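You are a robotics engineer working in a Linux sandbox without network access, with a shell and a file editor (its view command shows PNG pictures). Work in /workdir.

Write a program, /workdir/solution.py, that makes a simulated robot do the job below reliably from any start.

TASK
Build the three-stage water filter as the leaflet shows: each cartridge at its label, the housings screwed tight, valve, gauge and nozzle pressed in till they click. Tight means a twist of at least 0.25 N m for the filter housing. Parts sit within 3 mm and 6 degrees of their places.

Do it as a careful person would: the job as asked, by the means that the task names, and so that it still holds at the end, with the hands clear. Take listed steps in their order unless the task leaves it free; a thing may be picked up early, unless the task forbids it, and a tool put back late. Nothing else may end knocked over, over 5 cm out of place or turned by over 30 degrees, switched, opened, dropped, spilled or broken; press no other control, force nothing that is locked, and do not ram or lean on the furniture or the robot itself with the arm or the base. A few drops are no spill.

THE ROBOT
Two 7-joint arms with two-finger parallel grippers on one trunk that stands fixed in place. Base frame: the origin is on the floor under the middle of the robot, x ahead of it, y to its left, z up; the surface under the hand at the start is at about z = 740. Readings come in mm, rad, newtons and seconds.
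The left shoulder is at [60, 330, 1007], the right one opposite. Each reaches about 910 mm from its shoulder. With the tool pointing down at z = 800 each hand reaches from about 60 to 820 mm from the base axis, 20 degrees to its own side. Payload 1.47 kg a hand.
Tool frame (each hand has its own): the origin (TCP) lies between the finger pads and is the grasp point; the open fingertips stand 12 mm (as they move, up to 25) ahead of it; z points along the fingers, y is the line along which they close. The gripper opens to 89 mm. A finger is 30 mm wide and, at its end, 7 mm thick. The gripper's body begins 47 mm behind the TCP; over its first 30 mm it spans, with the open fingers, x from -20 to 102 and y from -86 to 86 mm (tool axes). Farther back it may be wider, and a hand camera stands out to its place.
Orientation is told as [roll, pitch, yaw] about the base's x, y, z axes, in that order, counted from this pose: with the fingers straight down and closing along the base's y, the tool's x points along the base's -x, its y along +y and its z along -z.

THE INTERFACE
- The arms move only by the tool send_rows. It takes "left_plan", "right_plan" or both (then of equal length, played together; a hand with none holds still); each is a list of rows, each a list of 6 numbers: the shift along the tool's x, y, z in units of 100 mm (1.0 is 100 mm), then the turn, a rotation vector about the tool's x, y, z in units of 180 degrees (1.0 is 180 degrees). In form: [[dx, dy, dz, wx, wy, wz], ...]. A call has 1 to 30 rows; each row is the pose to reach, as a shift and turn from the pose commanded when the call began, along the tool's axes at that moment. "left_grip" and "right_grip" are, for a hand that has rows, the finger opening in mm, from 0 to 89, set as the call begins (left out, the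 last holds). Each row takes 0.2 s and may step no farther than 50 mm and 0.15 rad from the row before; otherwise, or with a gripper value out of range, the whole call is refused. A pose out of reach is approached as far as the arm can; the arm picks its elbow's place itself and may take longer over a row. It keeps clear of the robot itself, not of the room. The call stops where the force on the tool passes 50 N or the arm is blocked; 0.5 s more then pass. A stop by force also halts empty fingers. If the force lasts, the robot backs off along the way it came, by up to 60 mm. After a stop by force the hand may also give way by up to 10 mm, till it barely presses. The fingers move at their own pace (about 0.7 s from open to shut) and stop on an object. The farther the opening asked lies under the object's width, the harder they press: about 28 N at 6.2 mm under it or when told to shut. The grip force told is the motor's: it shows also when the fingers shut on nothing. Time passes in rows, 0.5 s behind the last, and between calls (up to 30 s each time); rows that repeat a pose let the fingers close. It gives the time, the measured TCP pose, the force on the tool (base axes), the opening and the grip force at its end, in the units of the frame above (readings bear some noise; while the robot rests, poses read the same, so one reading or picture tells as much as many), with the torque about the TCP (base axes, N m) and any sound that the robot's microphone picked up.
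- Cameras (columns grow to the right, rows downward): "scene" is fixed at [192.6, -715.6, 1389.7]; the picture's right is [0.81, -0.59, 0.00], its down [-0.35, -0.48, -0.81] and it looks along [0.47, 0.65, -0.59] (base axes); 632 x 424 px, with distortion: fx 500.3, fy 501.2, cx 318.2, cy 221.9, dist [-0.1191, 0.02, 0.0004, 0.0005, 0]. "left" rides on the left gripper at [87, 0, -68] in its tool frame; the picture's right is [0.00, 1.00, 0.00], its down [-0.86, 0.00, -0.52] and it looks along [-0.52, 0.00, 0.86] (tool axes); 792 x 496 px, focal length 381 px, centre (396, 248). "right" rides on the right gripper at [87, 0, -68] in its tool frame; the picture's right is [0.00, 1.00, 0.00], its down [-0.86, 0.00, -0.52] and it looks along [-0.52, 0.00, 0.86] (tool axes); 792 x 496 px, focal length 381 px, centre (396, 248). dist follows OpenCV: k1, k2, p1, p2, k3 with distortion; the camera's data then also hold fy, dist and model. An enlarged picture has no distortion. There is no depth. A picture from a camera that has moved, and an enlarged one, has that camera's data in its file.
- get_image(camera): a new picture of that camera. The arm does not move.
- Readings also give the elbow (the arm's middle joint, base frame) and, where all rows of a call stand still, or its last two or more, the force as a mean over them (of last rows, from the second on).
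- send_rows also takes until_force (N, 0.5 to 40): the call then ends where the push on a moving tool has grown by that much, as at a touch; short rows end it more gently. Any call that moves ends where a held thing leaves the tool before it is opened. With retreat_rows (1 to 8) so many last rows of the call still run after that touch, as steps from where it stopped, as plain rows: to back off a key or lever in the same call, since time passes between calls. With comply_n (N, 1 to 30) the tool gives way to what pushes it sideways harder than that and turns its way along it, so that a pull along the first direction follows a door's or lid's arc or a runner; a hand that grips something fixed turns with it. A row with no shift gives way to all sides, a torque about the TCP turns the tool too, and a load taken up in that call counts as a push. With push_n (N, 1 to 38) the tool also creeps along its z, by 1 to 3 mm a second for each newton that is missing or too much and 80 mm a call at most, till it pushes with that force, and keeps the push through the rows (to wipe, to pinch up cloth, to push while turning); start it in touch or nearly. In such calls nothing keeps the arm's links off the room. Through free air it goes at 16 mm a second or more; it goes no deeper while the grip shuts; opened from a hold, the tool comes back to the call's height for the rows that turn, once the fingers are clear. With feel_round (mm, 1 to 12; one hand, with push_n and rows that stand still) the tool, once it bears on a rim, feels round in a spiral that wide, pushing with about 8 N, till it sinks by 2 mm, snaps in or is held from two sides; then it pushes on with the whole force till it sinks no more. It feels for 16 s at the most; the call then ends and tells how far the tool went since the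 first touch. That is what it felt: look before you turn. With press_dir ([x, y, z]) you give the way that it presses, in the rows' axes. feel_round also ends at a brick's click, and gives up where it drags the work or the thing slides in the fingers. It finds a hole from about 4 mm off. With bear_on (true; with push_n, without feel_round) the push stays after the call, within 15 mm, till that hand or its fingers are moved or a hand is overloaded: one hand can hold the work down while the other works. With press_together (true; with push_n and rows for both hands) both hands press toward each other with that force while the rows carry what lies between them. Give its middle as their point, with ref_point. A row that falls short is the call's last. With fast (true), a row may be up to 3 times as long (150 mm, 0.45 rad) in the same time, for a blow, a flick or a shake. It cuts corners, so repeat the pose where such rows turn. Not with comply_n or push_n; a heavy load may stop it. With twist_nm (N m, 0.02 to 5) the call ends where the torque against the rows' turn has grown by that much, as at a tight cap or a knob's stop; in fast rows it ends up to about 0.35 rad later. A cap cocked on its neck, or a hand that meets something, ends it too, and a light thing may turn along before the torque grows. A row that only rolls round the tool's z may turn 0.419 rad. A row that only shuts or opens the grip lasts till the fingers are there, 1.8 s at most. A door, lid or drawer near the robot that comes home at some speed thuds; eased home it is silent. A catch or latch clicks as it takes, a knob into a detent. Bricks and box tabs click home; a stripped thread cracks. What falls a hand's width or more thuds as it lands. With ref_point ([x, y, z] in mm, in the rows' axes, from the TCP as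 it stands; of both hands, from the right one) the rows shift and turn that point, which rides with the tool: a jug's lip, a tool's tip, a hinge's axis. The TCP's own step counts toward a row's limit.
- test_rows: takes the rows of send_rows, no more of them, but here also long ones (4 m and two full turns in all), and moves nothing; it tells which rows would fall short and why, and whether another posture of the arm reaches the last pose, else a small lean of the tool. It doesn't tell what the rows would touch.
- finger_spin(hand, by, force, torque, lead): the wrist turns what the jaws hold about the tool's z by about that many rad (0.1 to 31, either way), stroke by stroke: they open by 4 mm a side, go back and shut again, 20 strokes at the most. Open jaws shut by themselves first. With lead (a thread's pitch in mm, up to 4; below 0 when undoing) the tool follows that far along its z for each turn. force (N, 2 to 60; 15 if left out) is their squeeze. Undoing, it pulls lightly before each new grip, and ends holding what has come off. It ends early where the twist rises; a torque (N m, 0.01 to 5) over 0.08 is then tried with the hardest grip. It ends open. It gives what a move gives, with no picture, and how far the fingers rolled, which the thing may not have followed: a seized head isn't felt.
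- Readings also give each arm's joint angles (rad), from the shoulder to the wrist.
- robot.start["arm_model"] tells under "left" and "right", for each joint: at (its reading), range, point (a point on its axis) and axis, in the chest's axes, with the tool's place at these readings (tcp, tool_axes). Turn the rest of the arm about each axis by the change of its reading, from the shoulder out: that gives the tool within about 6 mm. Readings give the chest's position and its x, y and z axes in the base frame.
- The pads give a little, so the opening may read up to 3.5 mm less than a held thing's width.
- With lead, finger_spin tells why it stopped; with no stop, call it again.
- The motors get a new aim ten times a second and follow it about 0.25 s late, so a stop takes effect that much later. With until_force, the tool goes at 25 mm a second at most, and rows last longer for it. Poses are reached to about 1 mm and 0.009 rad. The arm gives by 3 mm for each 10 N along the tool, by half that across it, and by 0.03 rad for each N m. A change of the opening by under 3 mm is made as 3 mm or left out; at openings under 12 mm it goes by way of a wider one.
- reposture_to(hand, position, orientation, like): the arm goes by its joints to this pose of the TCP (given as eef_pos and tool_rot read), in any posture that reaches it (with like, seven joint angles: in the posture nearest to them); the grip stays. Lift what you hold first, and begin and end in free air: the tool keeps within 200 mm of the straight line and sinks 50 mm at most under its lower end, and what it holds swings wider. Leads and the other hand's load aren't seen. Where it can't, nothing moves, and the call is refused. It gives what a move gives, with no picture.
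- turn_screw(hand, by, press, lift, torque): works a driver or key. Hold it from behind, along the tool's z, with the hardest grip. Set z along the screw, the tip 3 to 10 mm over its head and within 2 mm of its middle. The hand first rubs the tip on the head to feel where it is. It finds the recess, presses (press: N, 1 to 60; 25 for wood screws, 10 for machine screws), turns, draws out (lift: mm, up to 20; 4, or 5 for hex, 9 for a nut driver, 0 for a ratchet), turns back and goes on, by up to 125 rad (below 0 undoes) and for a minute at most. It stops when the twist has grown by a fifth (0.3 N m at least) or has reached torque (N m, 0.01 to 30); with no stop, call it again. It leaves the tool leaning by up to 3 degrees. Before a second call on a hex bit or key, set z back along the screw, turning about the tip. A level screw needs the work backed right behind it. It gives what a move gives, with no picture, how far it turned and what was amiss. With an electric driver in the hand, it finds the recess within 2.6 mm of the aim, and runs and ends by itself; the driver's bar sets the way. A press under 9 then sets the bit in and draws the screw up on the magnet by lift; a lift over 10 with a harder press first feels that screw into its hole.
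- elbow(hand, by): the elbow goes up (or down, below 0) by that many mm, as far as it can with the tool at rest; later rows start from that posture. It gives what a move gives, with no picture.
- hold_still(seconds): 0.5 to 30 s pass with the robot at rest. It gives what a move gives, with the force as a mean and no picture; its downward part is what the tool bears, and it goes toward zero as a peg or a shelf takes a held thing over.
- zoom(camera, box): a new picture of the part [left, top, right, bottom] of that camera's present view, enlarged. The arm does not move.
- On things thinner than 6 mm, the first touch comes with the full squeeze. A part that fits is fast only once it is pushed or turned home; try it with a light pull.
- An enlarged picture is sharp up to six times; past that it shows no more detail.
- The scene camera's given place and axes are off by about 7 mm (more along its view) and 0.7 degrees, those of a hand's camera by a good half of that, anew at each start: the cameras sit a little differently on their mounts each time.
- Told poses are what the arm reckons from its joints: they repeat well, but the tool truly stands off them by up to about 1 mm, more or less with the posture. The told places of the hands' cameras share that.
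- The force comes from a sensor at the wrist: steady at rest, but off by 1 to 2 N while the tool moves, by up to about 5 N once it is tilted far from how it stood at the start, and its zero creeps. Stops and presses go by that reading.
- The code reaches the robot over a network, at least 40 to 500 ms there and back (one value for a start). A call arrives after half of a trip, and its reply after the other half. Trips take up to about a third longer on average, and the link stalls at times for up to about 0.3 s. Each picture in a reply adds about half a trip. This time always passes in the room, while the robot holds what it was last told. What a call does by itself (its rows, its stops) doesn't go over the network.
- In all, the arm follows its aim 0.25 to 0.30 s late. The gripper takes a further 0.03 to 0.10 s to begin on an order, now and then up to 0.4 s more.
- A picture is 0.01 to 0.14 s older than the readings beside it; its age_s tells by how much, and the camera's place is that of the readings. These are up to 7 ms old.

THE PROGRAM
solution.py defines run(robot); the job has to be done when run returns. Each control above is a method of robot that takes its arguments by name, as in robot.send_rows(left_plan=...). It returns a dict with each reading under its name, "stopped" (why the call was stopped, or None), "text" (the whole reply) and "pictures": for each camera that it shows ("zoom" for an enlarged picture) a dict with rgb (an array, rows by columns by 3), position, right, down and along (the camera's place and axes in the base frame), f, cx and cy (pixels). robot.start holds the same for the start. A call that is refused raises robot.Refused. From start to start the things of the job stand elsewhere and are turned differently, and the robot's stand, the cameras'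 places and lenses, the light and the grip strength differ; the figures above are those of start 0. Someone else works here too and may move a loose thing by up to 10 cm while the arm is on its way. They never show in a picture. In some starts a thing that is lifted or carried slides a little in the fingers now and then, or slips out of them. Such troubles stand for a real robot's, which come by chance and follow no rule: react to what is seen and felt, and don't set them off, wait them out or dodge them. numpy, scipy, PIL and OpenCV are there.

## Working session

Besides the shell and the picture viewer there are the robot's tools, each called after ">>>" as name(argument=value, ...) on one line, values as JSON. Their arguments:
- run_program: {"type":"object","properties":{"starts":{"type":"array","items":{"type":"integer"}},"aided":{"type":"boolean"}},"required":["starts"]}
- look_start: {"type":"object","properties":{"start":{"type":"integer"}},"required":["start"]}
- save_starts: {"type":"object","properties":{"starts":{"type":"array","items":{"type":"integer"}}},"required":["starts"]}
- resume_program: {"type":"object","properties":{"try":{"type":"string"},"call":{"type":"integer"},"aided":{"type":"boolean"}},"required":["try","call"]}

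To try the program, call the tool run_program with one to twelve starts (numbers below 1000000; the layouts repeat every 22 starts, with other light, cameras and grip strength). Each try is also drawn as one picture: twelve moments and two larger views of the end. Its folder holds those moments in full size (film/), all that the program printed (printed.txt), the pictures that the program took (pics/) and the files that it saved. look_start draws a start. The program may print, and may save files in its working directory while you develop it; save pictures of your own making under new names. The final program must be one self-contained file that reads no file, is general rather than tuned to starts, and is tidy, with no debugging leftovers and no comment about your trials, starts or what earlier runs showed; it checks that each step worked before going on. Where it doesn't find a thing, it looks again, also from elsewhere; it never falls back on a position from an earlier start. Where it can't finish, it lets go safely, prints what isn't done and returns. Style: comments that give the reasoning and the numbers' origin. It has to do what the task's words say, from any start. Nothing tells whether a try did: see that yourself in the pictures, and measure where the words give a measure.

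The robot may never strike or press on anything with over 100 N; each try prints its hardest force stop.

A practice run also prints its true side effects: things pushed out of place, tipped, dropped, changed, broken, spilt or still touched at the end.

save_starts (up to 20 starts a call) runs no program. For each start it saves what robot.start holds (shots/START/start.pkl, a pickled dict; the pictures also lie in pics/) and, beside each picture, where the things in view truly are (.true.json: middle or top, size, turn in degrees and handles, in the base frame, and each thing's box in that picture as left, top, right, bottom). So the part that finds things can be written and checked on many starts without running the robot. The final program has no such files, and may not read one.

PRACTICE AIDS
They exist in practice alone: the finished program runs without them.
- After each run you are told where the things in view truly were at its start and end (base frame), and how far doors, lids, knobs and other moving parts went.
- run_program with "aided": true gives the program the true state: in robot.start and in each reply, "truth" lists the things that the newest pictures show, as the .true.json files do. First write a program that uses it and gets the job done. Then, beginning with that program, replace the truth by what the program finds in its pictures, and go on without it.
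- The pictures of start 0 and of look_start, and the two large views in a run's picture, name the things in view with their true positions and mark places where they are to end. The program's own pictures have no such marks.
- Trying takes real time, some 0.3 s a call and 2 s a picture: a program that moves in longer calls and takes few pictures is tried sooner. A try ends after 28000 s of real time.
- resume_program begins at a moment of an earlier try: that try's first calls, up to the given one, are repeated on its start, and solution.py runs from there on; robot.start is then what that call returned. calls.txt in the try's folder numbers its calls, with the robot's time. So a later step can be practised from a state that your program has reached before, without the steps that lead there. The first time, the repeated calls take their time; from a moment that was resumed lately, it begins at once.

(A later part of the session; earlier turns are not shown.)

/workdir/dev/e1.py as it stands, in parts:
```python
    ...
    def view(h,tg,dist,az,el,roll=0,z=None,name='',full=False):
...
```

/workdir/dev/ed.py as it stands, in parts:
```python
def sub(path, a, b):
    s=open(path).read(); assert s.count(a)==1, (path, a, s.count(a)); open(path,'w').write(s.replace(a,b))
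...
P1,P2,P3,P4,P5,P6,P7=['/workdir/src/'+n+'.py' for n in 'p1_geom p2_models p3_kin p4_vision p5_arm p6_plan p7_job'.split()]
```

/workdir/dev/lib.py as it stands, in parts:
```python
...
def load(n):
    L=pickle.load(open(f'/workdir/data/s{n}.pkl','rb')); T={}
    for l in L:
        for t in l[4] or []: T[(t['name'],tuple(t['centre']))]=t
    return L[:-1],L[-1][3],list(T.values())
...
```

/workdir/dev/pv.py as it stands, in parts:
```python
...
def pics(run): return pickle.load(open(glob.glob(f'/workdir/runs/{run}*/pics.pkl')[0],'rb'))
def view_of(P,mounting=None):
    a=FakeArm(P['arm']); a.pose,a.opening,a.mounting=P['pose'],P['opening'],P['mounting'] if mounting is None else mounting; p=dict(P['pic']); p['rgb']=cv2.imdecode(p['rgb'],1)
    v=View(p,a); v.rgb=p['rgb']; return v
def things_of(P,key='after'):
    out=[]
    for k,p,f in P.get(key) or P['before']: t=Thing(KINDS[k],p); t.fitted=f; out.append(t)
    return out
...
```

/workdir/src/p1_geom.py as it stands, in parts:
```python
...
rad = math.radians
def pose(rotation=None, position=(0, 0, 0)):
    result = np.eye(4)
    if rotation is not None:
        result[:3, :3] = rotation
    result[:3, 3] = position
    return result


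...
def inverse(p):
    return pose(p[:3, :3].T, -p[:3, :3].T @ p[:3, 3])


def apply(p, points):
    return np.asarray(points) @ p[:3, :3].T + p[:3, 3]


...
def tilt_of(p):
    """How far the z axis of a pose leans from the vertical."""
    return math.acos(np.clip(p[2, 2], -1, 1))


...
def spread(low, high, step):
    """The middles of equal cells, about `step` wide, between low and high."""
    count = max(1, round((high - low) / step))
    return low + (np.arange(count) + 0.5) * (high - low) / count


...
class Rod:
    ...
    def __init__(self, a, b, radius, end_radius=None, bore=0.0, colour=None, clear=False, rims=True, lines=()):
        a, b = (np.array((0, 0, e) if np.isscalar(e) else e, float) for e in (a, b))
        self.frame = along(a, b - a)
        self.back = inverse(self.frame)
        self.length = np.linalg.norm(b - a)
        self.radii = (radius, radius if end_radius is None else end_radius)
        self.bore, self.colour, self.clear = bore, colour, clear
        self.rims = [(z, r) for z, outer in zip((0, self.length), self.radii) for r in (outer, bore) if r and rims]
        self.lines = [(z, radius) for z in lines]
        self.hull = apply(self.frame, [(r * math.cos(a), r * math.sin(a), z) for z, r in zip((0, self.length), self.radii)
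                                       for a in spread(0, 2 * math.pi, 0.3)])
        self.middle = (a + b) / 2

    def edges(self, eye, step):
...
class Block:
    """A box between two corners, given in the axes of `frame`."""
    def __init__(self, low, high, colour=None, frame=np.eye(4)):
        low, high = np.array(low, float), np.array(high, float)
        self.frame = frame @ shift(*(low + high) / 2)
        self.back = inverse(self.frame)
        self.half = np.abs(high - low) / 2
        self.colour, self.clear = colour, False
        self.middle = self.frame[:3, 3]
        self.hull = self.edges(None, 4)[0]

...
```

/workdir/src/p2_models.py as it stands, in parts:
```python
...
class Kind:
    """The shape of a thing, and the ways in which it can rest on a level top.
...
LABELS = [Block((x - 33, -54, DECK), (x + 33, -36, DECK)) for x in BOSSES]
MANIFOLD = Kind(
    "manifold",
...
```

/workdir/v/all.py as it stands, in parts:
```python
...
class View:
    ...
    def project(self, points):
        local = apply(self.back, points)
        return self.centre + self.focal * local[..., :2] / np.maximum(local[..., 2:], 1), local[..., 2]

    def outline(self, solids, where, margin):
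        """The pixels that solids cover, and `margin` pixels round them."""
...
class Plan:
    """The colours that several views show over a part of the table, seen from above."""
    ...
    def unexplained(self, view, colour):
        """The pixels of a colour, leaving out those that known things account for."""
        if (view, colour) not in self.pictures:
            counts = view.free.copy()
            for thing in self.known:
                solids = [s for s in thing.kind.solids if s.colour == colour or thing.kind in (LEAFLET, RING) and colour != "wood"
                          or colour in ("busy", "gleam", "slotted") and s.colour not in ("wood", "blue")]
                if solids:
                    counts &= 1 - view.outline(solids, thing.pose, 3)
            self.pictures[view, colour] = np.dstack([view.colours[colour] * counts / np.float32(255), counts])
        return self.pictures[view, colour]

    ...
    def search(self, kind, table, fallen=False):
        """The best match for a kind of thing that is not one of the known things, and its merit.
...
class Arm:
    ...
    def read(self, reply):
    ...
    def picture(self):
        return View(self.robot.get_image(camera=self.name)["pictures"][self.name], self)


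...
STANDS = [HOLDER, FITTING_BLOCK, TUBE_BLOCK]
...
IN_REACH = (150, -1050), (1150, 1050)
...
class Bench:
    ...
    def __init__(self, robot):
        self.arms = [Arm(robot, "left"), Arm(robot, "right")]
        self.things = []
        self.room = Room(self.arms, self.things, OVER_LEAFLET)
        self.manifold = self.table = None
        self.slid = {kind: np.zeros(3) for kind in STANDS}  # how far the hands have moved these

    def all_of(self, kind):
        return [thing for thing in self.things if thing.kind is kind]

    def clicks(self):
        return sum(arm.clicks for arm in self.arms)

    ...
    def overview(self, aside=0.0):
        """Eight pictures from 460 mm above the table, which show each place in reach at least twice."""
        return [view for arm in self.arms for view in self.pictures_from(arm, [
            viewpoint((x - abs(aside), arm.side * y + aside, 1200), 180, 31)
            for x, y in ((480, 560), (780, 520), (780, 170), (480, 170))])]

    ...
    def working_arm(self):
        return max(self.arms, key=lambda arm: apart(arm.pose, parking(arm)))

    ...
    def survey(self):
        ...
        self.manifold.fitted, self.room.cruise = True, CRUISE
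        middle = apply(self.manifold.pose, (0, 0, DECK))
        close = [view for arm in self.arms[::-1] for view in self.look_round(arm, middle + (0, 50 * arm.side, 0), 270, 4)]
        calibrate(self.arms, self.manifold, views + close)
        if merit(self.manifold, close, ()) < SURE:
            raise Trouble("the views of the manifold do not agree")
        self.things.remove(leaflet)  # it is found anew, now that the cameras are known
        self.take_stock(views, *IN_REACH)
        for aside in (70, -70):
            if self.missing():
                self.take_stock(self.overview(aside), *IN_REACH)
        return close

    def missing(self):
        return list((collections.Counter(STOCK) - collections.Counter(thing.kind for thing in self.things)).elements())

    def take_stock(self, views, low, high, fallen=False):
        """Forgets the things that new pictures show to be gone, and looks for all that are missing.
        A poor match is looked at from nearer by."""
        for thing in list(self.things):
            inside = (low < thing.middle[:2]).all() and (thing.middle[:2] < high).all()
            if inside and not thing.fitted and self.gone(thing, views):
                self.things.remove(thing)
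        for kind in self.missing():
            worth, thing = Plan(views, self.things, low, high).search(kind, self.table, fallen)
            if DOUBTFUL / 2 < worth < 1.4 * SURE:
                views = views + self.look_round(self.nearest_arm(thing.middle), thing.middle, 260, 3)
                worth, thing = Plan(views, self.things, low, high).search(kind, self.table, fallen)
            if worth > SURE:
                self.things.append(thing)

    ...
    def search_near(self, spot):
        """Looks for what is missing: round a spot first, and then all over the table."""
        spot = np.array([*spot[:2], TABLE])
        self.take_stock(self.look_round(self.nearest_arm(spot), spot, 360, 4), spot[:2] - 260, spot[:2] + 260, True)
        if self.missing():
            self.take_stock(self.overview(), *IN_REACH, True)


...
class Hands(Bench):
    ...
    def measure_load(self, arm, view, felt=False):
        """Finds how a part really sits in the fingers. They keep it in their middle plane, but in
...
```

```bash
cd /workdir && sed -n 451,900p src/p7_job.py
```

```text
        that part's foot, from which the wrist can turn it by some angle. A spout has to lie along the pads."""
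        grips = [grip_at(0, thing.pose @ shift(z=tips + PAD) @ spin @ pose(TOOL_DOWN), width, thing.pose)
                 for spin in ROUND[::12 if thing.kind is NOZZLE else 1]]
        stances = [self.room.stance(strain + 0.2 * (apart(arm.pose, parking(arm)) < 20), arm, grips[i].tool, joints, thing, thing.pose, width)
                   for arm in self.arms for strain, i, joints in self.room.reachable(arm, [grip.tool for grip in grips], 45)
                   if arm.chain.can_roll(joints, turning)]
        if not any(stances):
            raise Trouble(f"no hand gets at the {thing.kind.name} from above")
        return min(filter(None, stances), key=lambda stance: stance.cost)

    def set_fingers_on(self, thing, opening):
        """Sets the fingertips lightly on top of a standing part. Returns the arm and how high the part's foot is."""
        top = thing.kind.top
        stance = self.from_above(thing, top + 6, opening)._replace(opening=opening, back=0)
        arm = stance.arm
        self.hover(stance, 15)
        arm.touch(raised(stance.tool, -20), 3)
        return arm, arm.pose[2, 3] - fingertip(opening) - top


# ---------------------------------------------------------------------------
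# The job.
# ---------------------------------------------------------------------------

TIGHT = 0.45     # N m: the 0.25 asked for, and room for the thread's friction and the sensor's error
HARDEST = 47.0   # N: push fits take up to 45, and the robot stops at 50
SEALED = 5.0     # mm over its home: here a fitting has passed its seal, stands firm and meets its catch
# For each fitting: the fingertips' height and its width where it is held from above.
TOP_GRIPS = {VALVE: (55, 12), GAUGE: (32, 38), NOZZLE: (49, 8)}
ATTEMPTS = 8


class Place:
    """Where a part belongs. Over the manifold's foot, its lower end meets what guides it at the
    height `entry`, is let go at `rest`, and ends at `home`."""

    def __init__(self, kind, frame, entry, rest, home):
        self.kind, self.frame, self.entry, self.rest, self.home = kind, frame, entry, rest, home
        self.thing, self.done = None, False
        self.clicks = 0  # how many had been heard before the part was put in
        self.goals = [(0, raised(frame, rest) @ spin) for spin in ROUND]
        self.rise = max(entry - rest + 28, HOVER)


def upright(where):
    """The attitude nearest to a pose's in which its z axis points up."""
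    axis = np.cross(where[:3, 2], UP)
    return turn(*unit(axis) * tilt_of(where)) @ pose(where[:3, :3])


class Job(Hands):
    def __init__(self, robot):
        super().__init__(robot)
        self.places = []
        self.lost = []  # where things were last seen

    def lay_out(self, views):
        """The places in the leaflet's order. Each cartridge has the colour of its label."""
        def at(x, y=0.0, facing=0.0):
            return self.manifold.pose @ shift(x, y) @ turn(z=rad(facing))

        def share(label, colour):
            points = apply(self.manifold.pose, label.skin(3))
            return sum(view.sample(view.colours[colour], view.project(points)[0])[view.sees(points, self.things)].sum(dtype=float)
                       for view in views)

        colours = max(itertools.permutations(CARTRIDGES), key=lambda order: np.prod([1 + share(*pair) for pair in zip(LABELS, order)]))
        tube_top = DECK + 88
        self.places = [
            *(Place(RING, at(x), BOSS_TOP, BOSS_TOP + 3, DECK) for x in BOSSES),
            *(Place(TUBE, at(x), BOSS_TOP, DECK, DECK) for x in BOSSES),
            *(Place(CARTRIDGES[colour], at(x), tube_top, BOSS_TOP, BOSS_TOP) for x, colour in zip(BOSSES, colours)),
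            *(Place(HOUSING, at(x), tube_top, BOSS_TOP - 3, DECK + RING_HEIGHT) for x in BOSSES),
            *(Place(kind, at(*port, facing), PORT_TOP, PORT_TOP - STEM + SEALED, PORT_TOP - STEM)
              for kind, port, facing in ((VALVE, VALVE_PORT, -90), (GAUGE, GAUGE_PORT, 0), (NOZZLE, NOZZLE_PORT, 0)))]

    # --- getting a part into a hand ---

    def direct(self, thing, place, room=None, limit=DEAREST):
        """The move straight to a place. A ring that leans steeply has to be laid flat first."""
        if thing.kind is RING and tilt_of(thing.pose) > rad(22):
            return None
        return (room or self.room).move(thing, self.picks(thing), place.goals, place.rise, limit)

    def move_to(self, thing, goals, picks, limit=DEAREST):
        """Takes a thing to one of some poses, if that can be done."""
        def plan():
            return self.room.move(thing, self.picks(thing, True), goals, HOVER, limit)

        if not goals or not self.room.move(thing, picks, goals, HOVER, limit):
            return False
        if thing.kind in STANDS:
            self.slide(thing, plan)
        else:
            self.set_down(self.take(thing, plan), goals)
        return True

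    def draw_near(self, ring):
        """Slides the holder toward the robot, if a ring on it lies beyond the reach of an upright hand."""
        holder = self.holder_of(ring)
        outward = (ring.middle - self.nearest_arm(ring.middle).chain.shoulder) * (1, 1, 0)
        if not holder or np.linalg.norm(outward) < UPRIGHT_REACH:
            return False
        gains = [((holder.pose - where)[:3, 3] @ unit(outward), where) for where in self.slides(holder)]
        return self.move_to(holder, [(ramp(gain, 36, 15), where) for gain, where in gains if gain > 15], self.picks(holder, True))

    def bring_near(self, thing, place, room):
        """Takes a part to a stopover on the table if that makes its way easier. Says whether it has a way then."""
        direct = self.direct(thing, place, room)
        if direct and direct.cost < CHEAP:
            return True
        if thing.kind is RING and self.draw_near(thing):
            return self.bring_near(thing, place, room)
        picks = self.picks(thing, True)
        for poses in itertools.islice(self.table_poses(thing), 9 if self.room.first_pick(thing, picks) else 0):
            alike = abs(poses[0][2, 2]) > 0.5 and not thing.kind.one_sided
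            onward = [self.direct(Thing(thing.kind, where), place, room.without(thing), CHEAP) for where in poses[:1 if alike else None]]
            goals = [(move.cost / 2, where) for move, where in zip(itertools.cycle(onward), poses) if move]
            if self.move_to(thing, goals, picks, direct.cost - REGRIP if direct else DEAREST):
                return True
        return bool(direct)

    def make_room(self, thing):
        """Moves a neighbour away from a part that no hand gets at, best one that alone is to blame.
        Another part is set aside, a stand is slid."""
        picks = self.picks(thing, True)
        near = [other for other in self.things if other is not thing and not other.fitted and other.kind is not LEAFLET
                and other.distance(thing.skin).min() < 70 and not (other.kind is RING and self.holder_of(other))]
        for other in sorted(near, key=lambda other: (not self.room.without(other).first_pick(thing, picks), other.distance(thing.middle))):
            if other.kind in STANDS:
                freed = [(self.room.without(other, Thing(other.kind, where)).first_pick(thing, picks), where) for where in self.slides(other)]
                goals = [(pick.cost, where) for pick, where in freed if pick]
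            else:
                goals = [(i, where) for i, poses in enumerate(self.table_poses(other)) for where in poses]
            if self.move_to(other, goals, self.picks(other, True)):
                return True
        return False

    def find_way(self, thing, place, room):
        for _ in range(3):
            if self.bring_near(thing, place, room):
                return
            if not self.make_room(thing):
                break
        raise Trouble(f"no hand gets at the {thing.kind.name}")

    def prepare(self):
        """The housings will bar the way to fittings that lie behind the manifold, so those are fetched
        beforehand. The gauge goes first, as it topples at a touch; then those that need no room made."""
        built = [Thing(HOUSING, raised(place.frame, place.home)) for place in self.places if place.kind is HOUSING]

        def room():
            return Room(self.arms, built + [thing for thing in self.things if thing.kind in (MANIFOLD, LEAFLET, *STANDS, *TOP_GRIPS)])

        places = sorted((place for place in self.places if place.kind in TOP_GRIPS), key=lambda place: place.kind is not GAUGE)
        for place in [place for place in places if not self.bring_near(self.loose(place)[0], place, room())]:
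            self.find_way(self.loose(place)[0], place, room())

    def loose(self, place):
        """The parts that there are for a place. One that lies on the manifold is in the way, so it comes first."""
        things = [thing for thing in self.all_of(place.kind) if not thing.fitted]
        if not things:
            raise Trouble(f"no {place.kind.name} is to be seen")
        return [thing for thing in things if self.manifold.distance(thing.skin).min() < 3 and thing.skin[:, 2].min() > TABLE + 5] or things

    def fetch(self, place):
        """Takes the handiest part for a place, and returns the arm."""
        loose = self.loose(place)
        thing = min(loose, key=lambda thing: getattr(self.direct(thing, place), "cost", DEAREST)) if len(loose) > 1 else loose[0]
        self.find_way(thing, place, self.room)
        return self.take(thing, lambda: self.direct(thing, place))

    # --- fitting it ---

    def mouth(self, place, view):
        """Where a part's lower end has to enter, as seen in the same picture as the part: so the
        errors of the arm and the camera cancel. A core tube may lean in its bore."""
        manifold = Thing(MANIFOLD, self.manifold.pose)
        fit(manifold, [view], [thing for thing in self.things if thing is not self.manifold], (0.8, 0.8, 0.5, 0, 0, 0))
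        foot = manifold.pose @ inverse(self.manifold.pose) @ place.frame
        if place.kind in CARTRIDGES.values():
            tube = min(self.all_of(TUBE), key=lambda tube: apart(tube.pose, foot))
            tube.pose = raised(foot, DECK)
            fit(tube, [view], self.things, (0.3, 0.3, 0.3, 0.015, 0.015, 0), raised(foot, BOSS_TOP - 7))
            return apply(tube.pose, (0, 0, place.entry - DECK)), foot[:3, 3]
        return apply(foot, (0, 0, place.entry)), foot[:3, 3]

    def aim(self, arm, place, felt):
        """Holds the load upright just over its place. Returns the stance, the mouth and the foot of that
        place, and the tool's pose for the load's lower end at the origin. The load is measured from
        24 mm up: lower down, the mouth's rim would be taken for its own."""
        thing = arm.load
        goals = place.goals
        for gap in (36, 16, 16) if thing.kind is RING else (24, 24, 24):
            stance = self.put(arm, goals, place.rise)
            self.go(arm, raised(stance.tool, place.entry - place.rest + gap), stance.joints)
            view = arm.picture()
            self.measure_load(arm, view, felt)
            if thing.kind is RING and tilt_of(thing.pose) > rad(25):
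                raise Trouble("the seal ring hangs askew")
            mouth, foot = self.mouth(place, view)
            held = self.present_grip(arm).held
            now = arm.pose @ held
            goals = [(3 * twisted(spin, np.eye(4)), shift(*foot + place.rest * UP) @ upright(now) @ spin) for spin in ROUND]
            if gap < 36 and tilt_of(now) < rad(3) and np.linalg.norm((now[:3, 3] - mouth)[:2]) < 4:
                break
        tool = upright(now) @ inverse(held)
        arm.settle(shift(*mouth + 14 * UP) @ tool)  # still clear, if the load has slid since
        return stance, mouth, foot, tool

    def insert(self, arm, place):
        """Aims the load at its place, lowers it by feel, and lets it go."""
        thing, fitting, place.clicks = arm.load, place.kind in TOP_GRIPS, self.clicks()
        for attempt in range(3):
            stance, mouth, foot, tool = self.aim(arm, place, attempt > 0)
            rest = foot + place.rest * UP
            if thing.kind is RING:
                # The inner finger comes to rest on the boss, and from there the ring falls round it.
                arm.touch(shift(*mouth - 3 * UP) @ tool, 2, 0.8)
                break
            # A fitting meets its seal 4 mm down. Other parts may seem up to 12 mm higher than they are, after a slide.
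            aimed = mouth[2] - 3.5 if fitting else rest[2]
            self.lower(arm, aimed, [shift(*point) @ tool for point in (mouth - 5 * UP, rest - 4 * UP)])
            entered = thing.pose[2, 3] < min(mouth[2] - 1.5, aimed + 12)
            if entered and fitting:
                # Only a push tells the seal, which yields, from the port's rim. The grip passes on some 22 N.
                self.push_past_seal(arm, rest, 18 + 4 * attempt)
                entered = thing.pose[2, 3] < mouth[2] - 6
            if entered:
                break
            # What holds it up is a rim, which tells how high its end truly is.
            rims = [mouth[2], foot[2] + BOSS_TOP] if thing.kind is HOUSING else [mouth[2]]
            rim = min(rims, key=lambda height: abs(height - thing.pose[2, 3]))
            arm.held = inverse(arm.pose) @ raised(thing.pose, rim - thing.pose[2, 3])
            arm.ascend(mouth[2] + 24 - rim, 8)
        else:
            raise Trouble(f"the {thing.kind.name} does not go into its place")
        unsure = thing.kind in (TUBE, *CARTRIDGES.values()) and abs(thing.pose[2, 3] - rest[2]) > 2.5
        arm.follow([raised(arm.aim, 0.5)])
        self.withdraw(stance)
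        if not fitting:
            self.see_in_place(thing, place, arm.picture(), place.home if thing.kind is RING else place.rest)
        if unsure:
            self.feel_in_place(thing, place)
        place.thing, thing.fitted = thing, True

    @staticmethod
    def lower(arm, height, way):
        """Lowers the load till it rests. Where a rim holds it up, the hand feels round for the hole:
        gently, or the part would swing in the fingers."""
        for tool in way:
            if arm.touch(tool, 3.5):
                break
        before = math.inf
        while height + 1.8 < arm.load.pose[2, 3] < before - 1.5:
            before = arm.load.pose[2, 3]
            arm.follow([arm.aim] * 2, push_n=5, feel_round=4, press_dir=(-arm.aim[2, :3]).tolist())
            if arm.load.pose[2, 3] > height:
                arm.follow([raised(arm.aim, 1)])
                arm.touch(raised(arm.aim, height - 4 - arm.load.pose[2, 3]), 3.5)

    def push_past_seal(self, arm, foot, force):
        """Sets a fitting upright in the mouth of its port, and pushes it in so far that it stands alone."""
        self.measure_load(arm, arm.picture())
        now = arm.load.pose
        if tilt_of(now) > rad(2):
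            arm.line(shift(*foot[:2], now[2, 3] + 0.5) @ upright(now) @ inverse(arm.held), 1)
        arm.press(force, now[2, 3] - foot[2] - 1.2)

    def see_in_place(self, thing, place, view, height):
        """Makes sure that a round part stands at its place."""
        others = [other for other in self.things if other is not thing]
        seat = raised(place.frame, height)
        seated = Thing(thing.kind, seat)
        fit(seated, [view], others, (0.8, 0.8, 1, 0.02, 0.02, 0), seat)
        worth = merit(seated, [view], others)
        if thing.kind is RING:
            cocked = [Thing(RING, seat @ way @ shift(3, 0, 7.5) @ turn(y=rad(16))) for way in ROUND[::3]]
            for guess in cocked:
                fit(guess, [view], others, (3, 3, 1, 0.06, 0.06, 0))
            guess = max(cocked, key=lambda guess: merit(guess, [view], others))
            if merit(guess, [view], others) > worth + 0.03 and tilt_of(guess.pose) > rad(8):
                thing.pose = guess.pose
                raise Trouble("the seal ring lies cocked on its boss")
        if worth < DOUBTFUL:
            raise Trouble(f"the {thing.kind.name} is not at its place", thing)
        thing.pose = seat

    def feel_in_place(self, thing, place):
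        """Makes sure by touch that a part is down. A core tube is the highest thing at its boss, so
        for a cartridge the fingers come down on either side of it."""
        arm, foot = self.set_fingers_on(thing, 22 * (thing.kind in CARTRIDGES.values()))
        arm.ascend(HOVER)
        thing.pose = raised(place.frame, foot - TABLE)
        if abs(foot - TABLE - place.home) > 2.5:
            fit(thing, [arm.picture()], self.things, (3, 3, 0, 0, 0, 0))
            raise Trouble(f"the {thing.kind.name} is not down in its place", None if foot > TABLE + place.home else thing)

    def tighten(self, place):
        """Screws a housing down on its ring, and feels that it is down. The thread's pitch is 3 mm."""
        thing = place.thing
        stance = self.from_above(thing, 76, 54)
        arm = stance.arm
        self.hover(stance, 40)
        self.reach_in(stance)
        tight = any("torque" in arm.call("finger_spin", None, hand=arm.name, by=22, force=20, torque=TIGHT, lead=3)
                    for _ in range(2))
        self.withdraw(stance)
        self.feel_in_place(thing, place)
        if not tight:
            raise Trouble("the housing does not come tight")

    def inspect(self, place):
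        """Finds how deep a fitting stands in its port, how it leans and which way it faces."""
        thing = place.thing
        others = [other for other in self.things if other is not thing]
        views = self.look_round(self.working_arm(), apply(place.frame, (0, 0, 75)), 230, 3)
        seat = raised(place.frame, place.rest)
        guesses = [Thing(thing.kind, raised(seat, height) @ spin) for height in (-4, 3)
                   for spin in (ROUND[::2] if thing.kind.one_sided else ROUND[:1])]
        # Few of its edges tell its turn, so one round is spent on that alone.
        for doubt, keep in (((0.4, 0.4, 2.5, 0.03, 0.03, 0.15), 4), ((0.3, 0.3, 1, 0.02, 0.02, 0.07), 3),
                            ((0, 0, 0, 0, 0, 0.15), 3), ((0.2, 0.2, 0.5, 0.01, 0.01, 0.03), 1)):
            for guess in guesses:
                fit(guess, views, others, doubt, seat, rough=keep > 3)
            guesses = sorted(guesses, key=lambda guess: -merit(guess, views, others))[:keep]
        if merit(guesses[0], views, others) < DOUBTFUL:
            raise Trouble(f"the {thing.kind.name} is not in its port", thing)
        thing.pose = guesses[0].pose
        if thing.kind is GAUGE:
            thing.pose = thing.pose @ turn(z=dial_turn(thing, views))

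    def seat(self, place):
        """Turns a fitting the way the leaflet shows, and presses it home. That takes more than the
        grip can pass on, so the fingertips bear on the shoulder of valve or nozzle, or on the gauge's rim."""
        thing = place.thing
        for attempt in range(6):
            self.inspect(place)
            error = wrap(yaw_of(place.frame) - yaw_of(thing.pose))
            height = thing.pose[2, 3] - TABLE
            # The gauge meets its catch only 1 mm over its home, so the height alone proves nothing.
            # Without a click, a part is home only if the hardest push has thrice failed to move it.
            home = height < place.home + SEALED / 2 and (self.clicks() > place.clicks or attempt > 2)
            if home and abs(error) < rad(2.5 + attempt / 2):
                return
            error = np.clip(error, -2.4, 2.4)  # the wrist's range always has room for this much
            tips, width = TOP_GRIPS[thing.kind]
            stance = self.from_above(thing, tips, width, error)
            arm = stance.arm
            self.hover(stance, 45)
            self.reach_in(stance)
            self.close_on(arm, thing, inverse(stance.tool) @ thing.pose, width - 4, width + 4)
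            arm.settle(shift(*place.frame[:2, 3], TABLE + height) @ turn(z=yaw_of(thing.pose) + error) @ inverse(arm.held))
            if not home and thing.kind is not GAUGE:
                arm.press(HARDEST, 20)
            self.withdraw(stance)
            if not home and thing.kind is GAUGE:
                arm, _ = self.set_fingers_on(thing, 26)
                arm.press(HARDEST - 3, 20)
                arm.ascend(20)
        raise Trouble(f"the {thing.kind.name} does not go home")

    def fill(self, place):
        if not place.thing:
            arm = next((arm for arm in self.arms if arm.load), None) or self.fetch(place)
            self.insert(arm, place)
        if place.kind is HOUSING:
            self.tighten(place)
        elif place.kind in TOP_GRIPS:
            self.seat(place)
        place.done = True

    # --- when something goes wrong ---

    def free_hand(self, arm):
        """Leaves an arm empty and above the things."""
        if arm.load and not arm.load.fitted:
            self.rise(arm)
            # If the fingers are in the way, it has to drop the last bit.
            self.set_down(arm, [(i + drop, raised(where, drop)) for i, poses in enumerate(self.table_poses(arm.load))
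                                for where in poses for drop in (0, 12, 24, 48)])
        arm.load = None
        if apart(arm.pose, parking(arm)) > 20:
            arm.grip(arm.opening + 14)
            self.rise(arm)

    def recover(self):
        """Frees the hands, and looks where the trouble was."""
        spot = self.lost.pop() if self.lost else self.working_arm().pose[:3, 3]
        for arm in self.arms:
            self.free_hand(arm)
        self.search_near(spot)

    def persist(self, step, *arguments):
        """Does a step. After trouble it recovers and tries anew."""
        for attempt in range(ATTEMPTS):
            try:
                if attempt and self.places:
                    self.recover()
                return step(*arguments)
            except Trouble as trouble:
                print(f"Trying again, as {trouble}.")
                if trouble.lost:
                    self.things.remove(trouble.lost)
                    self.lost.append(trouble.lost.middle)
                    for place in self.places:
                        if place.thing is trouble.lost:
                            place.thing, place.done = None, False
        raise Trouble(f"{ATTEMPTS} attempts have failed")

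    def build(self):
        self.lay_out(self.persist(self.survey))
        for place in self.places:
            if place is self.places[3]:
                self.persist(self.prepare)
            self.persist(self.fill, place)

    def leave(self):
        """Sets down whatever is still held, and takes the hands away."""
        for arm in self.arms:
            try:
                self.free_hand(arm)
                self.park(arm)
            except Trouble as trouble:
                print(f"The {arm.name} arm stays where it is, as {trouble}.")


def run(robot):
    job = Job(robot)
    try:
        job.build()
    except Trouble as trouble:
        undone = [place.kind.name for place in job.places if not place.done] or ["all parts"]
        print(f"Giving up, as {trouble}. Not fitted: {', '.join(undone)}.")
    job.leave()
```

```bash
cd /workdir && cat dev/t50.py dev/t51.py dev/t52.py dev/t1.py dev/pv.py; ls runs | tail -30
```

```text
"""tube merits on the surveys, in place, and searches after drops"""
exec(open('/workdir/dev/pv.py').read().split("\nif __name__")[0])
def err(t,T):
    c=[np.linalg.norm(np.array(x['centre'])-t.middle) for x in T if x['name']==t.kind.name]; return min(c) if c else -1
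if 'survey' in sys.argv:
  for n in range(22):
    L,st,T=load(n); arms,V=views_of(L); S=[v for v in V if v.tag=='survey']; w,table,mount=pickle.load(open(f'/workdir/data/w{n}.pkl','rb'))
    known=[Thing(KINDS[k],p) for k,p in w if k!='core tube']; calibrate(list(arms.values()),known[0],V); s=''
    for i in range(4):
        m,t=Plan(S,known,*IN_REACH).search(TUBE,table,i==3); s+=f' {m:.2f}'+(f'({err(t,T):.1f})' if t else '')
        if i<3: known.append(t)
    print(n,s,flush=True)
if 'place' in sys.argv:
  for d in sorted(glob.glob('/workdir/runs/05*/pics.pkl')):
    r=d.split('/')[-2]; s=''
    for i,P in enumerate(pics(r)):
        if P['where']!='insert': continue
        T=things_of(P,'after'); v=view_of(P); t=min([t for t in T if t.kind is not MANIFOLD and t.kind is not RING],key=lambda t:np.linalg.norm((t.middle-P['pose'][:3,3])[:2]))
        if t.kind is TUBE and not any(o.fitted for o in T if 'cartridge' in o.kind.name) and np.linalg.norm((t.middle-P['pose'][:3,3])[:2])<30:
            O=[o for o in T if o is not t]; fit(t,[v],O,(0.8,0.8,1,0.02,0.02,0),t.pose); s+=f' {merit(t,[v],O):.2f}'
    print(r,s)
"""replays the searches of recoveries: t51.py run kindword... ; true merit with the thing taken out, and the best false one"""
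exec(open('/workdir/dev/pv.py').read().split("\nif __name__")[0])
def groups(run):
    L=pics(run); log=open(glob.glob(f'/workdir/runs/{run}*/log.txt')[0]).read().split('\n'); out=[]; cur=None
    for l in log:
        if l.strip().startswith('> recover'): cur=[]
        m=re.search(r'picture (\d+) \w+ pictures_from',l)
        if m and cur is not None: cur.append(int(m.group(1)))
        if '< take_stock' in l and cur: out.append(cur); cur=[]
        if l.startswith(('> take ','==','> seat','> tight','> prep','> insert')): cur=None
    return L,out
def err(t,T):
    c=[np.linalg.norm(np.array(x['centre'])-t.middle) for x in T if x['name']==t.kind.name]; return min(c) if c else -1
def table_of(run): return pickle.load(open(sorted(glob.glob(f'/workdir/runs/{run}*/state*.pkl'))[0],'rb'))['table']
if __name__=='__main__':
  run=sys.argv[1]; L,G=groups(run); table=table_of(run)
  for g in G:
    V=[view_of(L[i]) for i in g]; T=[t for i in g for t in L[i]['truth'] or []]; known=things_of(L[g[-1]],'before')
    c=np.mean([v.eye+v.frame[:3,2]*360 for v in V[:4]],0)[:2]; box=(c-260,c+260) if len(V)<8 else IN_REACH; s=''
    for k in dict.fromkeys(STOCK):
        if not any(w in k.name for w in sys.argv[2:]): continue
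        K=list(known)
        for _ in range(2):
            m,t=Plan(V,K,*box).search(k,table,True); e=err(t,T) if t else -1; s+=f' | {k.name.split()[-1]} {m:.2f} e{e:.1f}'+(f' {t.middle.round()} t{math.degrees(tilt_of(t.pose)):.0f}' if t else '')
            if not 0<=e<8: break
            K.append(t)
    print(g[0],len(g),s,flush=True)
exec(open('/workdir/dev/t51.py').read().split("\nif __name__")[0])
run=sys.argv[1]; L,G=groups(run); table=table_of(run); ims=[]; k=KINDS[sys.argv[2]]
for g in G:
    if str(g[0]) not in sys.argv[3:]: continue
    V=[view_of(L[i]) for i in g]; known=things_of(L[g[-1]],'before')
    c=np.mean([v.eye+v.frame[:3,2]*360 for v in V[:4]],0)[:2]; box=(c-260,c+260) if len(V)<8 else IN_REACH
    m,t=Plan(V,known,*box).search(k,table,True); B=best_views(t,V,known,4); print(g[0],m,t.middle,edge_share(t,B,known),colour_shares(t,B,known))
    ims+=[draw(v,known+[t],(t.middle,190),3) for v in (B*4)[:4]]
sheet(ims,'/workdir/v/a.png',cols=4)
exec(open('/workdir/dev/lib.py').read())
ORDER=[LEAFLET,HOLDER,FITTING_BLOCK,TUBE_BLOCK,RING,RING,RING,*CARTRIDGES.values(),HOUSING,HOUSING,HOUSING,VALVE,GAUGE,NOZZLE,TUBE,TUBE,TUBE]
def world(n,verbose=True):
    t0=time.time(); L,st,T=load(n); arms,V=views_of(L); S=[v for v in V if v.tag=='survey']
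    LOW,HIGH=(150,-1050),(1150,1050)
    P=Plan(S,[],LOW,HIGH); table=P.table(); m,M=P.search(MANIFOLD,table); s=f'{n}: M {m:.2f}'
    calibrate(list(arms.values()),M,V); s+=f' -> {M.pose[:2,3].round(1)} {math.degrees(yaw_of(M.pose)):.1f} {edge_share(M,V,[]):.2f}'
    known=[M]
    for k in ORDER:
        m,t=Plan(S,known,LOW,HIGH).search(k,table)
        if t is None: s+=f' {k.name[:6]}:NONE'; continue
        known.append(t); c=[np.linalg.norm(np.array(x['centre'])-t.middle) for x in T if x['name']==k.name]
        e=min(c) if c else -1
        s+=f' {k.name[0]}{k.name.split()[-1][0]}{100*m:.0f}'+(f'({e:.0f}!)' if e>3 else '')
    if os.environ.get('FALSE'): s+='\n     false:'+''.join(f' {k.name[0]}{k.name.split()[-1][0]}{100*Plan(S,known,LOW,HIGH).search(k,table)[0]:.0f}' for k in dict.fromkeys(ORDER))
    print(s,f'{time.time()-t0:.0f}s',flush=True)
    pickle.dump(([(t.kind.name,t.pose) for t in known],table,{h:a.mounting for h,a in arms.items()}),open(f'/workdir/data/w{n}.pkl','wb'))
    return V,known
if __name__=='__main__':
    for n in map(int,sys.argv[1:]): V,known=world(n)
    sheet([draw(v,known) for v in (V[2],V[6],V[8],V[-1])],'/workdir/v/a.png',cols=2,scale=1)
"""pv.py run idx[:zoom] ... : overlays of the beliefs after each picture"""
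exec(open('/workdir/dev/lib.py').read())
KINDS={k.name:k for k in [MANIFOLD,*STOCK]}
def pics(run): return pickle.load(open(glob.glob(f'/workdir/runs/{run}*/pics.pkl')[0],'rb'))
def view_of(P,mounting=None):
    a=FakeArm(P['arm']); a.pose,a.opening,a.mounting=P['pose'],P['opening'],P['mounting'] if mounting is None else mounting; p=dict(P['pic']); p['rgb']=cv2.imdecode(p['rgb'],1)
    v=View(p,a); v.rgb=p['rgb']; return v
def things_of(P,key='after'):
    out=[]
    for k,p,f in P.get(key) or P['before']: t=Thing(KINDS[k],p); t.fitted=f; out.append(t)
    return out
if __name__=='__main__':
    L=pics(sys.argv[1]); ims=[]; raw='raw' in sys.argv; lab=[a for a in sys.argv[2:] if a!='raw']
    for a in lab:
        P=L[int(a.split(':')[0])]; v=view_of(P); T=[] if raw else things_of(P)
        if ':' in a:
            z=int(a.split(':')[1]); im=draw(v,T,None,z); cx,cy=(int(x) for x in (a.split(':')[2:] or (396,300)))
            im=im[max(0,cy*z-248):cy*z+248,max(0,cx*z-396):cx*z+396]
        else: im=draw(v,T)
        ims.append(im)
    sheet(ims,'/workdir/v/a.png',cols=2,labels=lab)
039_start1
039_start2
040_start1
040_start2
041_start1
041_start2
042_start1
042_start2
043_start1
043_start66
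044_start1
044_start66
045_start1
045_start5
045_start8
046_start2
046_start8
047_start5
047_start8
048_start126
049_start123
050_start116
050_start130
051_start120
051_start129
051_start131
052_start110
052_start113
052_start114
052_start117
```

```bash
cd /workdir && time python3 dev/t51.py 052_start113 core; python3 dev/pv.py 052_start113 9 10 11 12 raw
```

```text
42 7  | tube 0.32 e3.7 [ 683. -276.  751.] t73 | tube 0.07 e16.9 [ 695. -269.  746.] t90
60 7  | tube 0.36 e1.1 [355. 112. 746.] t90 | tube 0.30 e84.5 [568. -34. 769.] t49
68 7  | tube 0.37 e0.8 [357. 112. 746.] t90 | tube 0.09 e79.0 [577.   8. 784.] t0
76 7  | tube 0.37 e0.7 [356. 112. 746.] t90 | tube 0.07 e74.5 [574. -13. 784.] t0
84 7  | tube 0.11 e96.9 [578. -82. 761.] t70
91 8  | tube 0.17 e8.7 [357. 121. 746.] t90
100 4  | tube 0.36 e1.6 [357. 112. 746.] t90 | tube 0.17 e82.2 [576. -59. 771.] t88
105 4  | tube 0.26 e2.9 [359. 113. 746.] t90 | tube 0.14 e93.0 [578. -77. 763.] t66
110 7  | tube 0.24 e3.5 [353. 113. 746.] t90 | tube 0.13 e88.1 [579. -35. 750.] t68
real	1m33.901s
user	2m52.187s
sys	0m0.302s
```

View /workdir/v/a.png

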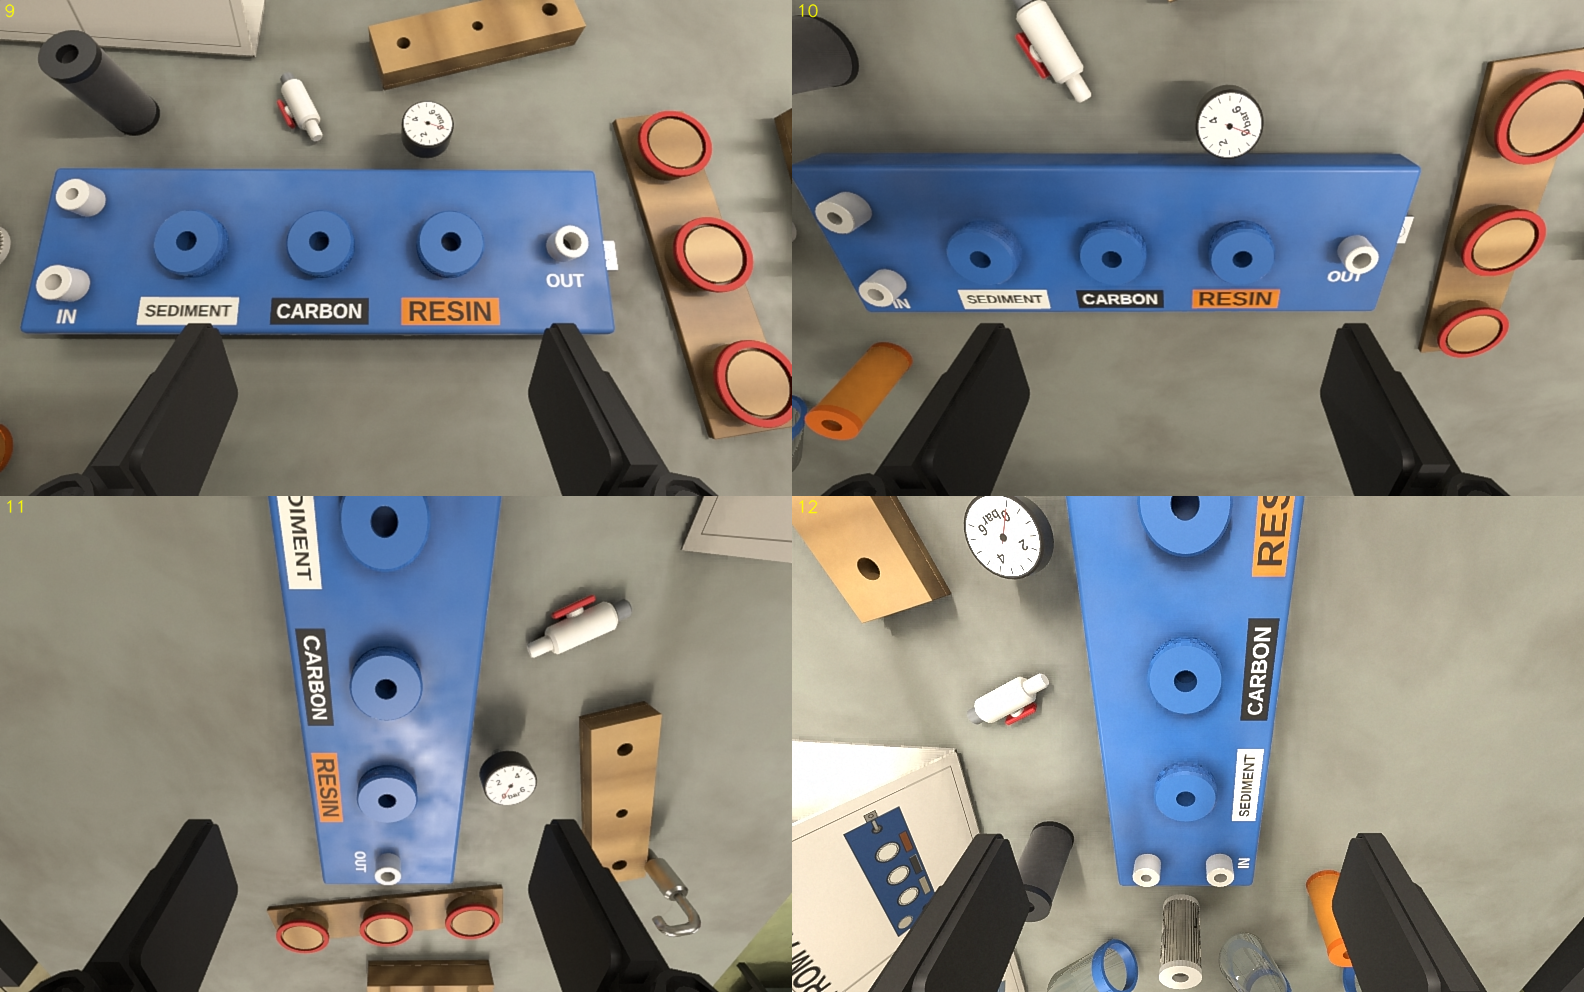

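```bash
cd /workdir && python3 dev/t52.py 052_start113 'core tube' 84 && python3 - <<'E'
exec(open('/workdir/dev/pv.py').read().split("\nif __name__")[0])
L=pics('052_start113'); 
ims=[]
for i in (84,85,86,87):
    P=L[i]; v=view_of(P); M=things_of(P)[0]
    xs,zs=np.meshgrid(np.arange(-200,200,0.33),np.arange(32,-2,-0.33)); pts=apply(M.pose,np.stack([xs,-59+0*xs,zs],-1))
    px=v.project(pts)[0].astype(np.float32); ims.append(cv2.remap(v.rgb,px,None,cv2.INTER_LINEAR))
cv2.imwrite('/workdir/v/b.png',np.vstack(ims)[...,::-1])
E
```

```text
84 0.11424971820337038 [577.71 -81.99 761.05] 0.15903368964498127 [0.52]
```

View /workdir/v/b.png

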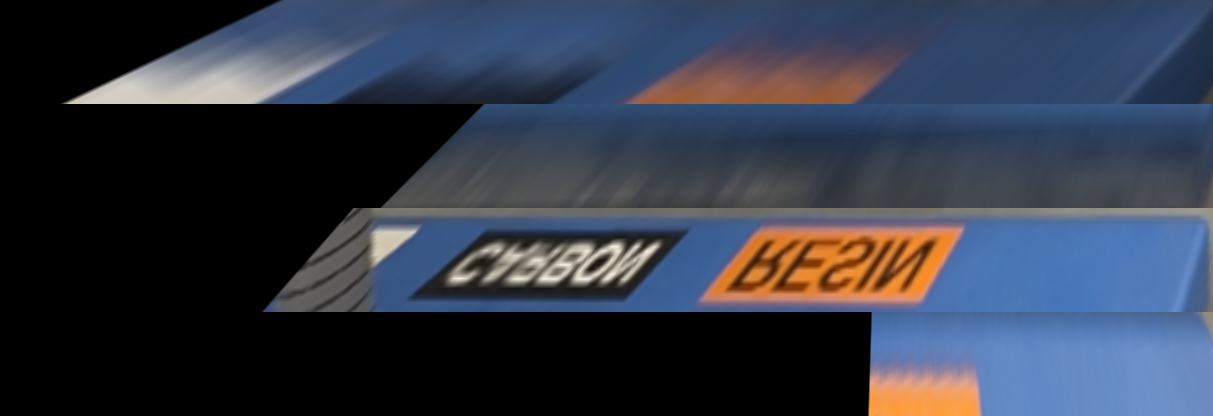

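```bash
cd /workdir && python3 - <<'E'
exec(open('/workdir/dev/pv.py').read().split("\nif __name__")[0])
L=pics('052_start113'); 
ims=[]; sc=[]
M=things_of(L[20])[0]
for i,P in enumerate(L):
    e=apply(inverse(M.pose),P['pic']['position']); sc.append(((-59-e[1])/np.linalg.norm(e)**2,i))
for _,i in sorted(sc)[::-1][:8]:
    P=L[i]; v=view_of(P)
    xs,zs=np.meshgrid(np.arange(-200,200,0.33),np.arange(32,-2,-0.33)); pts=apply(M.pose,np.stack([xs,-59+0*xs,zs],-1))
    px=v.project(pts)[0].astype(np.float32); ims.append(cv2.remap(v.rgb,px,None,cv2.INTER_LINEAR))
cv2.imwrite('/workdir/v/b.png',np.vstack(ims)[...,::-1])
E
```

```text
(no output)
```

View /workdir/v/b.png

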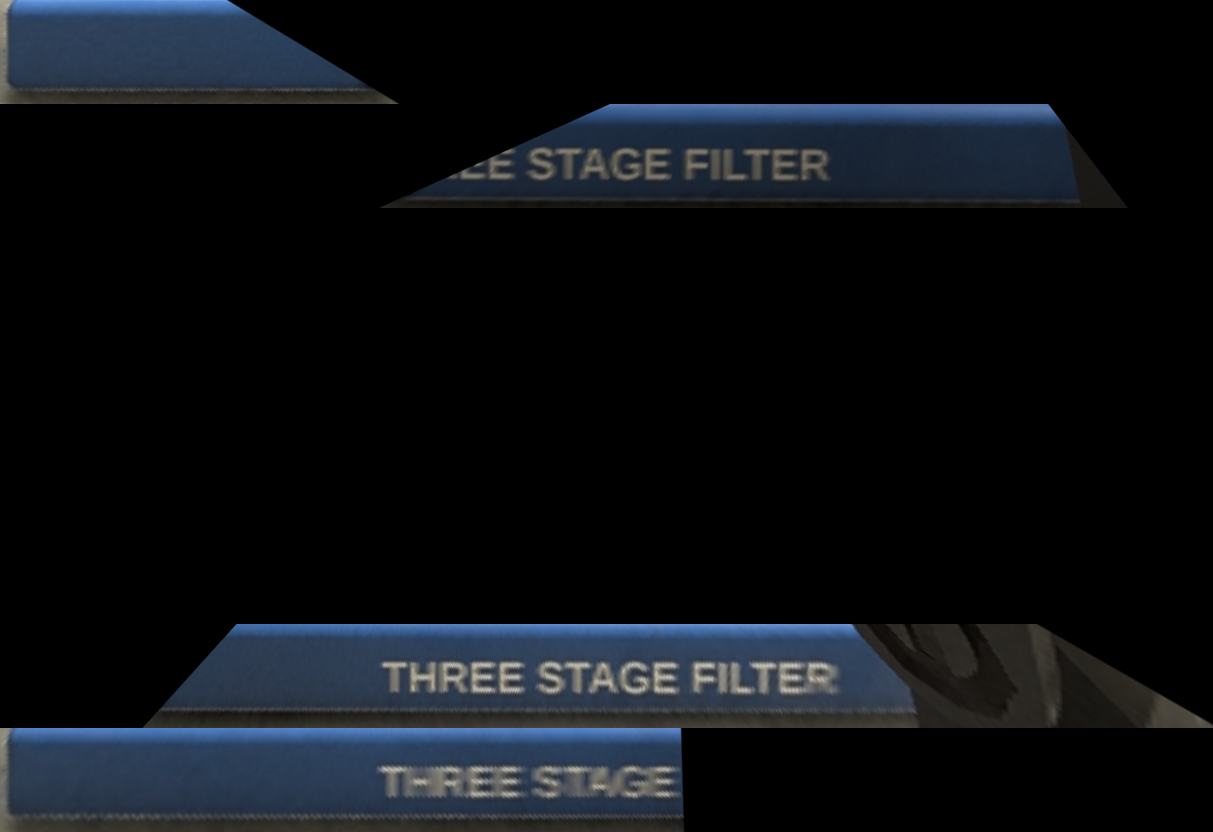

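```bash
cd /workdir && cat dev/ed.py && python3 - <<'E'
exec(open('/workdir/dev/ed.py').read())
sub(P1,"""                                       for a in spread(0, 2 * math.pi, 0.3)])
        self.middle = (a + b) / 2
""","""                                       for a in spread(0, 2 * math.pi, 0.3)])
""")
sub(P1,"""        self.middle = self.frame[:3, 3]
""","")
sub(P2,"""MANIFOLD = Kind(""","""TITLE = Block((-77, -59, 7), (77, -59, 21))  # white print on its side, which could pass for a small part
MANIFOLD = Kind(""")
sub(P4,"""                if solids:
                    counts &= 1 - view.outline(solids, thing.pose, 3)""","""                solids += [TITLE] * (thing.kind is MANIFOLD)
                if solids:
                    counts &= 1 - view.outline(solids, thing.pose, 3)""")
sub(P7,"""        self.slid = {kind: np.zeros(3) for kind in STANDS}  # how far the hands have moved these
""","""        self.slid = {kind: np.zeros(3) for kind in STANDS}  # how far the hands have moved these
        self.refuted = []  # things that have turned out not to be where they were taken to be
        self.asides = itertools.cycle((70, -70, 0))  # each look over the table is from a little elsewhere
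""")
sub(P7,"""    def clicks(self):
""","""    def forget(self, thing):
        self.things.remove(thing)
        self.refuted.append(thing)

    def clicks(self):
""")
sub(P7,"""                self.things.remove(thing)
        for kind in self.missing():
            worth, thing = Plan(views, self.things, low, high).search(kind, self.table, fallen)""","""                self.forget(thing)
        for kind in self.missing():
            worth, thing = Plan(views, self.things, low, high, self.refuted).search(kind, self.table, fallen)""")
sub(P7,"""                worth, thing = Plan(views, self.things, low, high).search(kind, self.table, fallen)""","""                worth, thing = Plan(views, self.things, low, high, self.refuted).search(kind, self.table, fallen)""")
sub(P7,"""        for aside in (70, -70):
            if self.missing():
                self.take_stock(self.overview(aside), *IN_REACH)""","""        for _ in range(2):
            if self.missing():
                self.take_stock(self.overview(next(self.asides)), *IN_REACH)""")
sub(P7,"""            self.take_stock(self.overview(), *IN_REACH, True)""","""            self.take_stock(self.overview(next(self.asides)), *IN_REACH, True)""")
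sub(P7,"ATTEMPTS = 8","ATTEMPTS = 12")
sub(P7,"""                    self.things.remove(trouble.lost)
""","""                    self.forget(trouble.lost)
""")
sub(P7,"""        self.lost = []  # where things were last seen
""","""        self.lost = []  # where things were last seen
        self.nooks = itertools.cycle(itertools.product((-150, 150), (110, -110), (0,)))  # round the manifold
""")
sub(P7,"""        \"\"\"Frees the hands, and looks where the trouble was.\"\"\"
        spot = self.lost.pop() if self.lost else self.working_arm().pose[:3, 3]
""","""        \"\"\"Frees the hands, and looks where the trouble was. What has not turned up there may lie hidden by the manifold.\"\"\"
        spot = self.working_arm().pose[:3, 3]
        if self.missing():
            spot = self.lost.pop() if self.lost else apply(self.manifold.pose, next(self.nooks))
""")
sub(P7,"""        self.measure_load(arm, arm.picture())
        now = arm.load.pose
        if tilt_of(now) > rad(2):
""","""        held = arm.held
        self.measure_load(arm, arm.picture())
        if np.linalg.norm((arm.load.pose[:3, 3] - foot)[:2]) > 2:  # its end is in the port, so that match is wrong
            arm.held = held
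        now = arm.pose @ arm.held
        if tilt_of(now) > rad(2):
""")
E
grep -n "\.middle" src/p1_geom.py; (FALSE=1 python3 dev/t1.py 0 1 2 3 4 5 6 7 8 9 10 > /tmp/a1.txt &  FALSE=1 python3 dev/t1.py 11 12 13 14 15 16 17 18 19 20 21 > /tmp/a2.txt; wait); cat /tmp/a1.txt /tmp/a2.txt
```

```text
def sub(path, a, b):
    s=open(path).read(); assert s.count(a)==1, (path, a, s.count(a)); open(path,'w').write(s.replace(a,b))
def cut(path, a, b, new):
    s=open(path).read(); assert s.count(a)==1, (path,a,s.count(a)); i=s.index(a); j=s.index(b,i); open(path,'w').write(s[:i]+new+s[j:])
P1,P2,P3,P4,P5,P6,P7=['/workdir/src/'+n+'.py' for n in 'p1_geom p2_models p3_kin p4_vision p5_arm p6_plan p7_job'.split()]
Still running in the background as job /tmp/bash_jobs.1000/d37680ed64cd (pid 11562).
```

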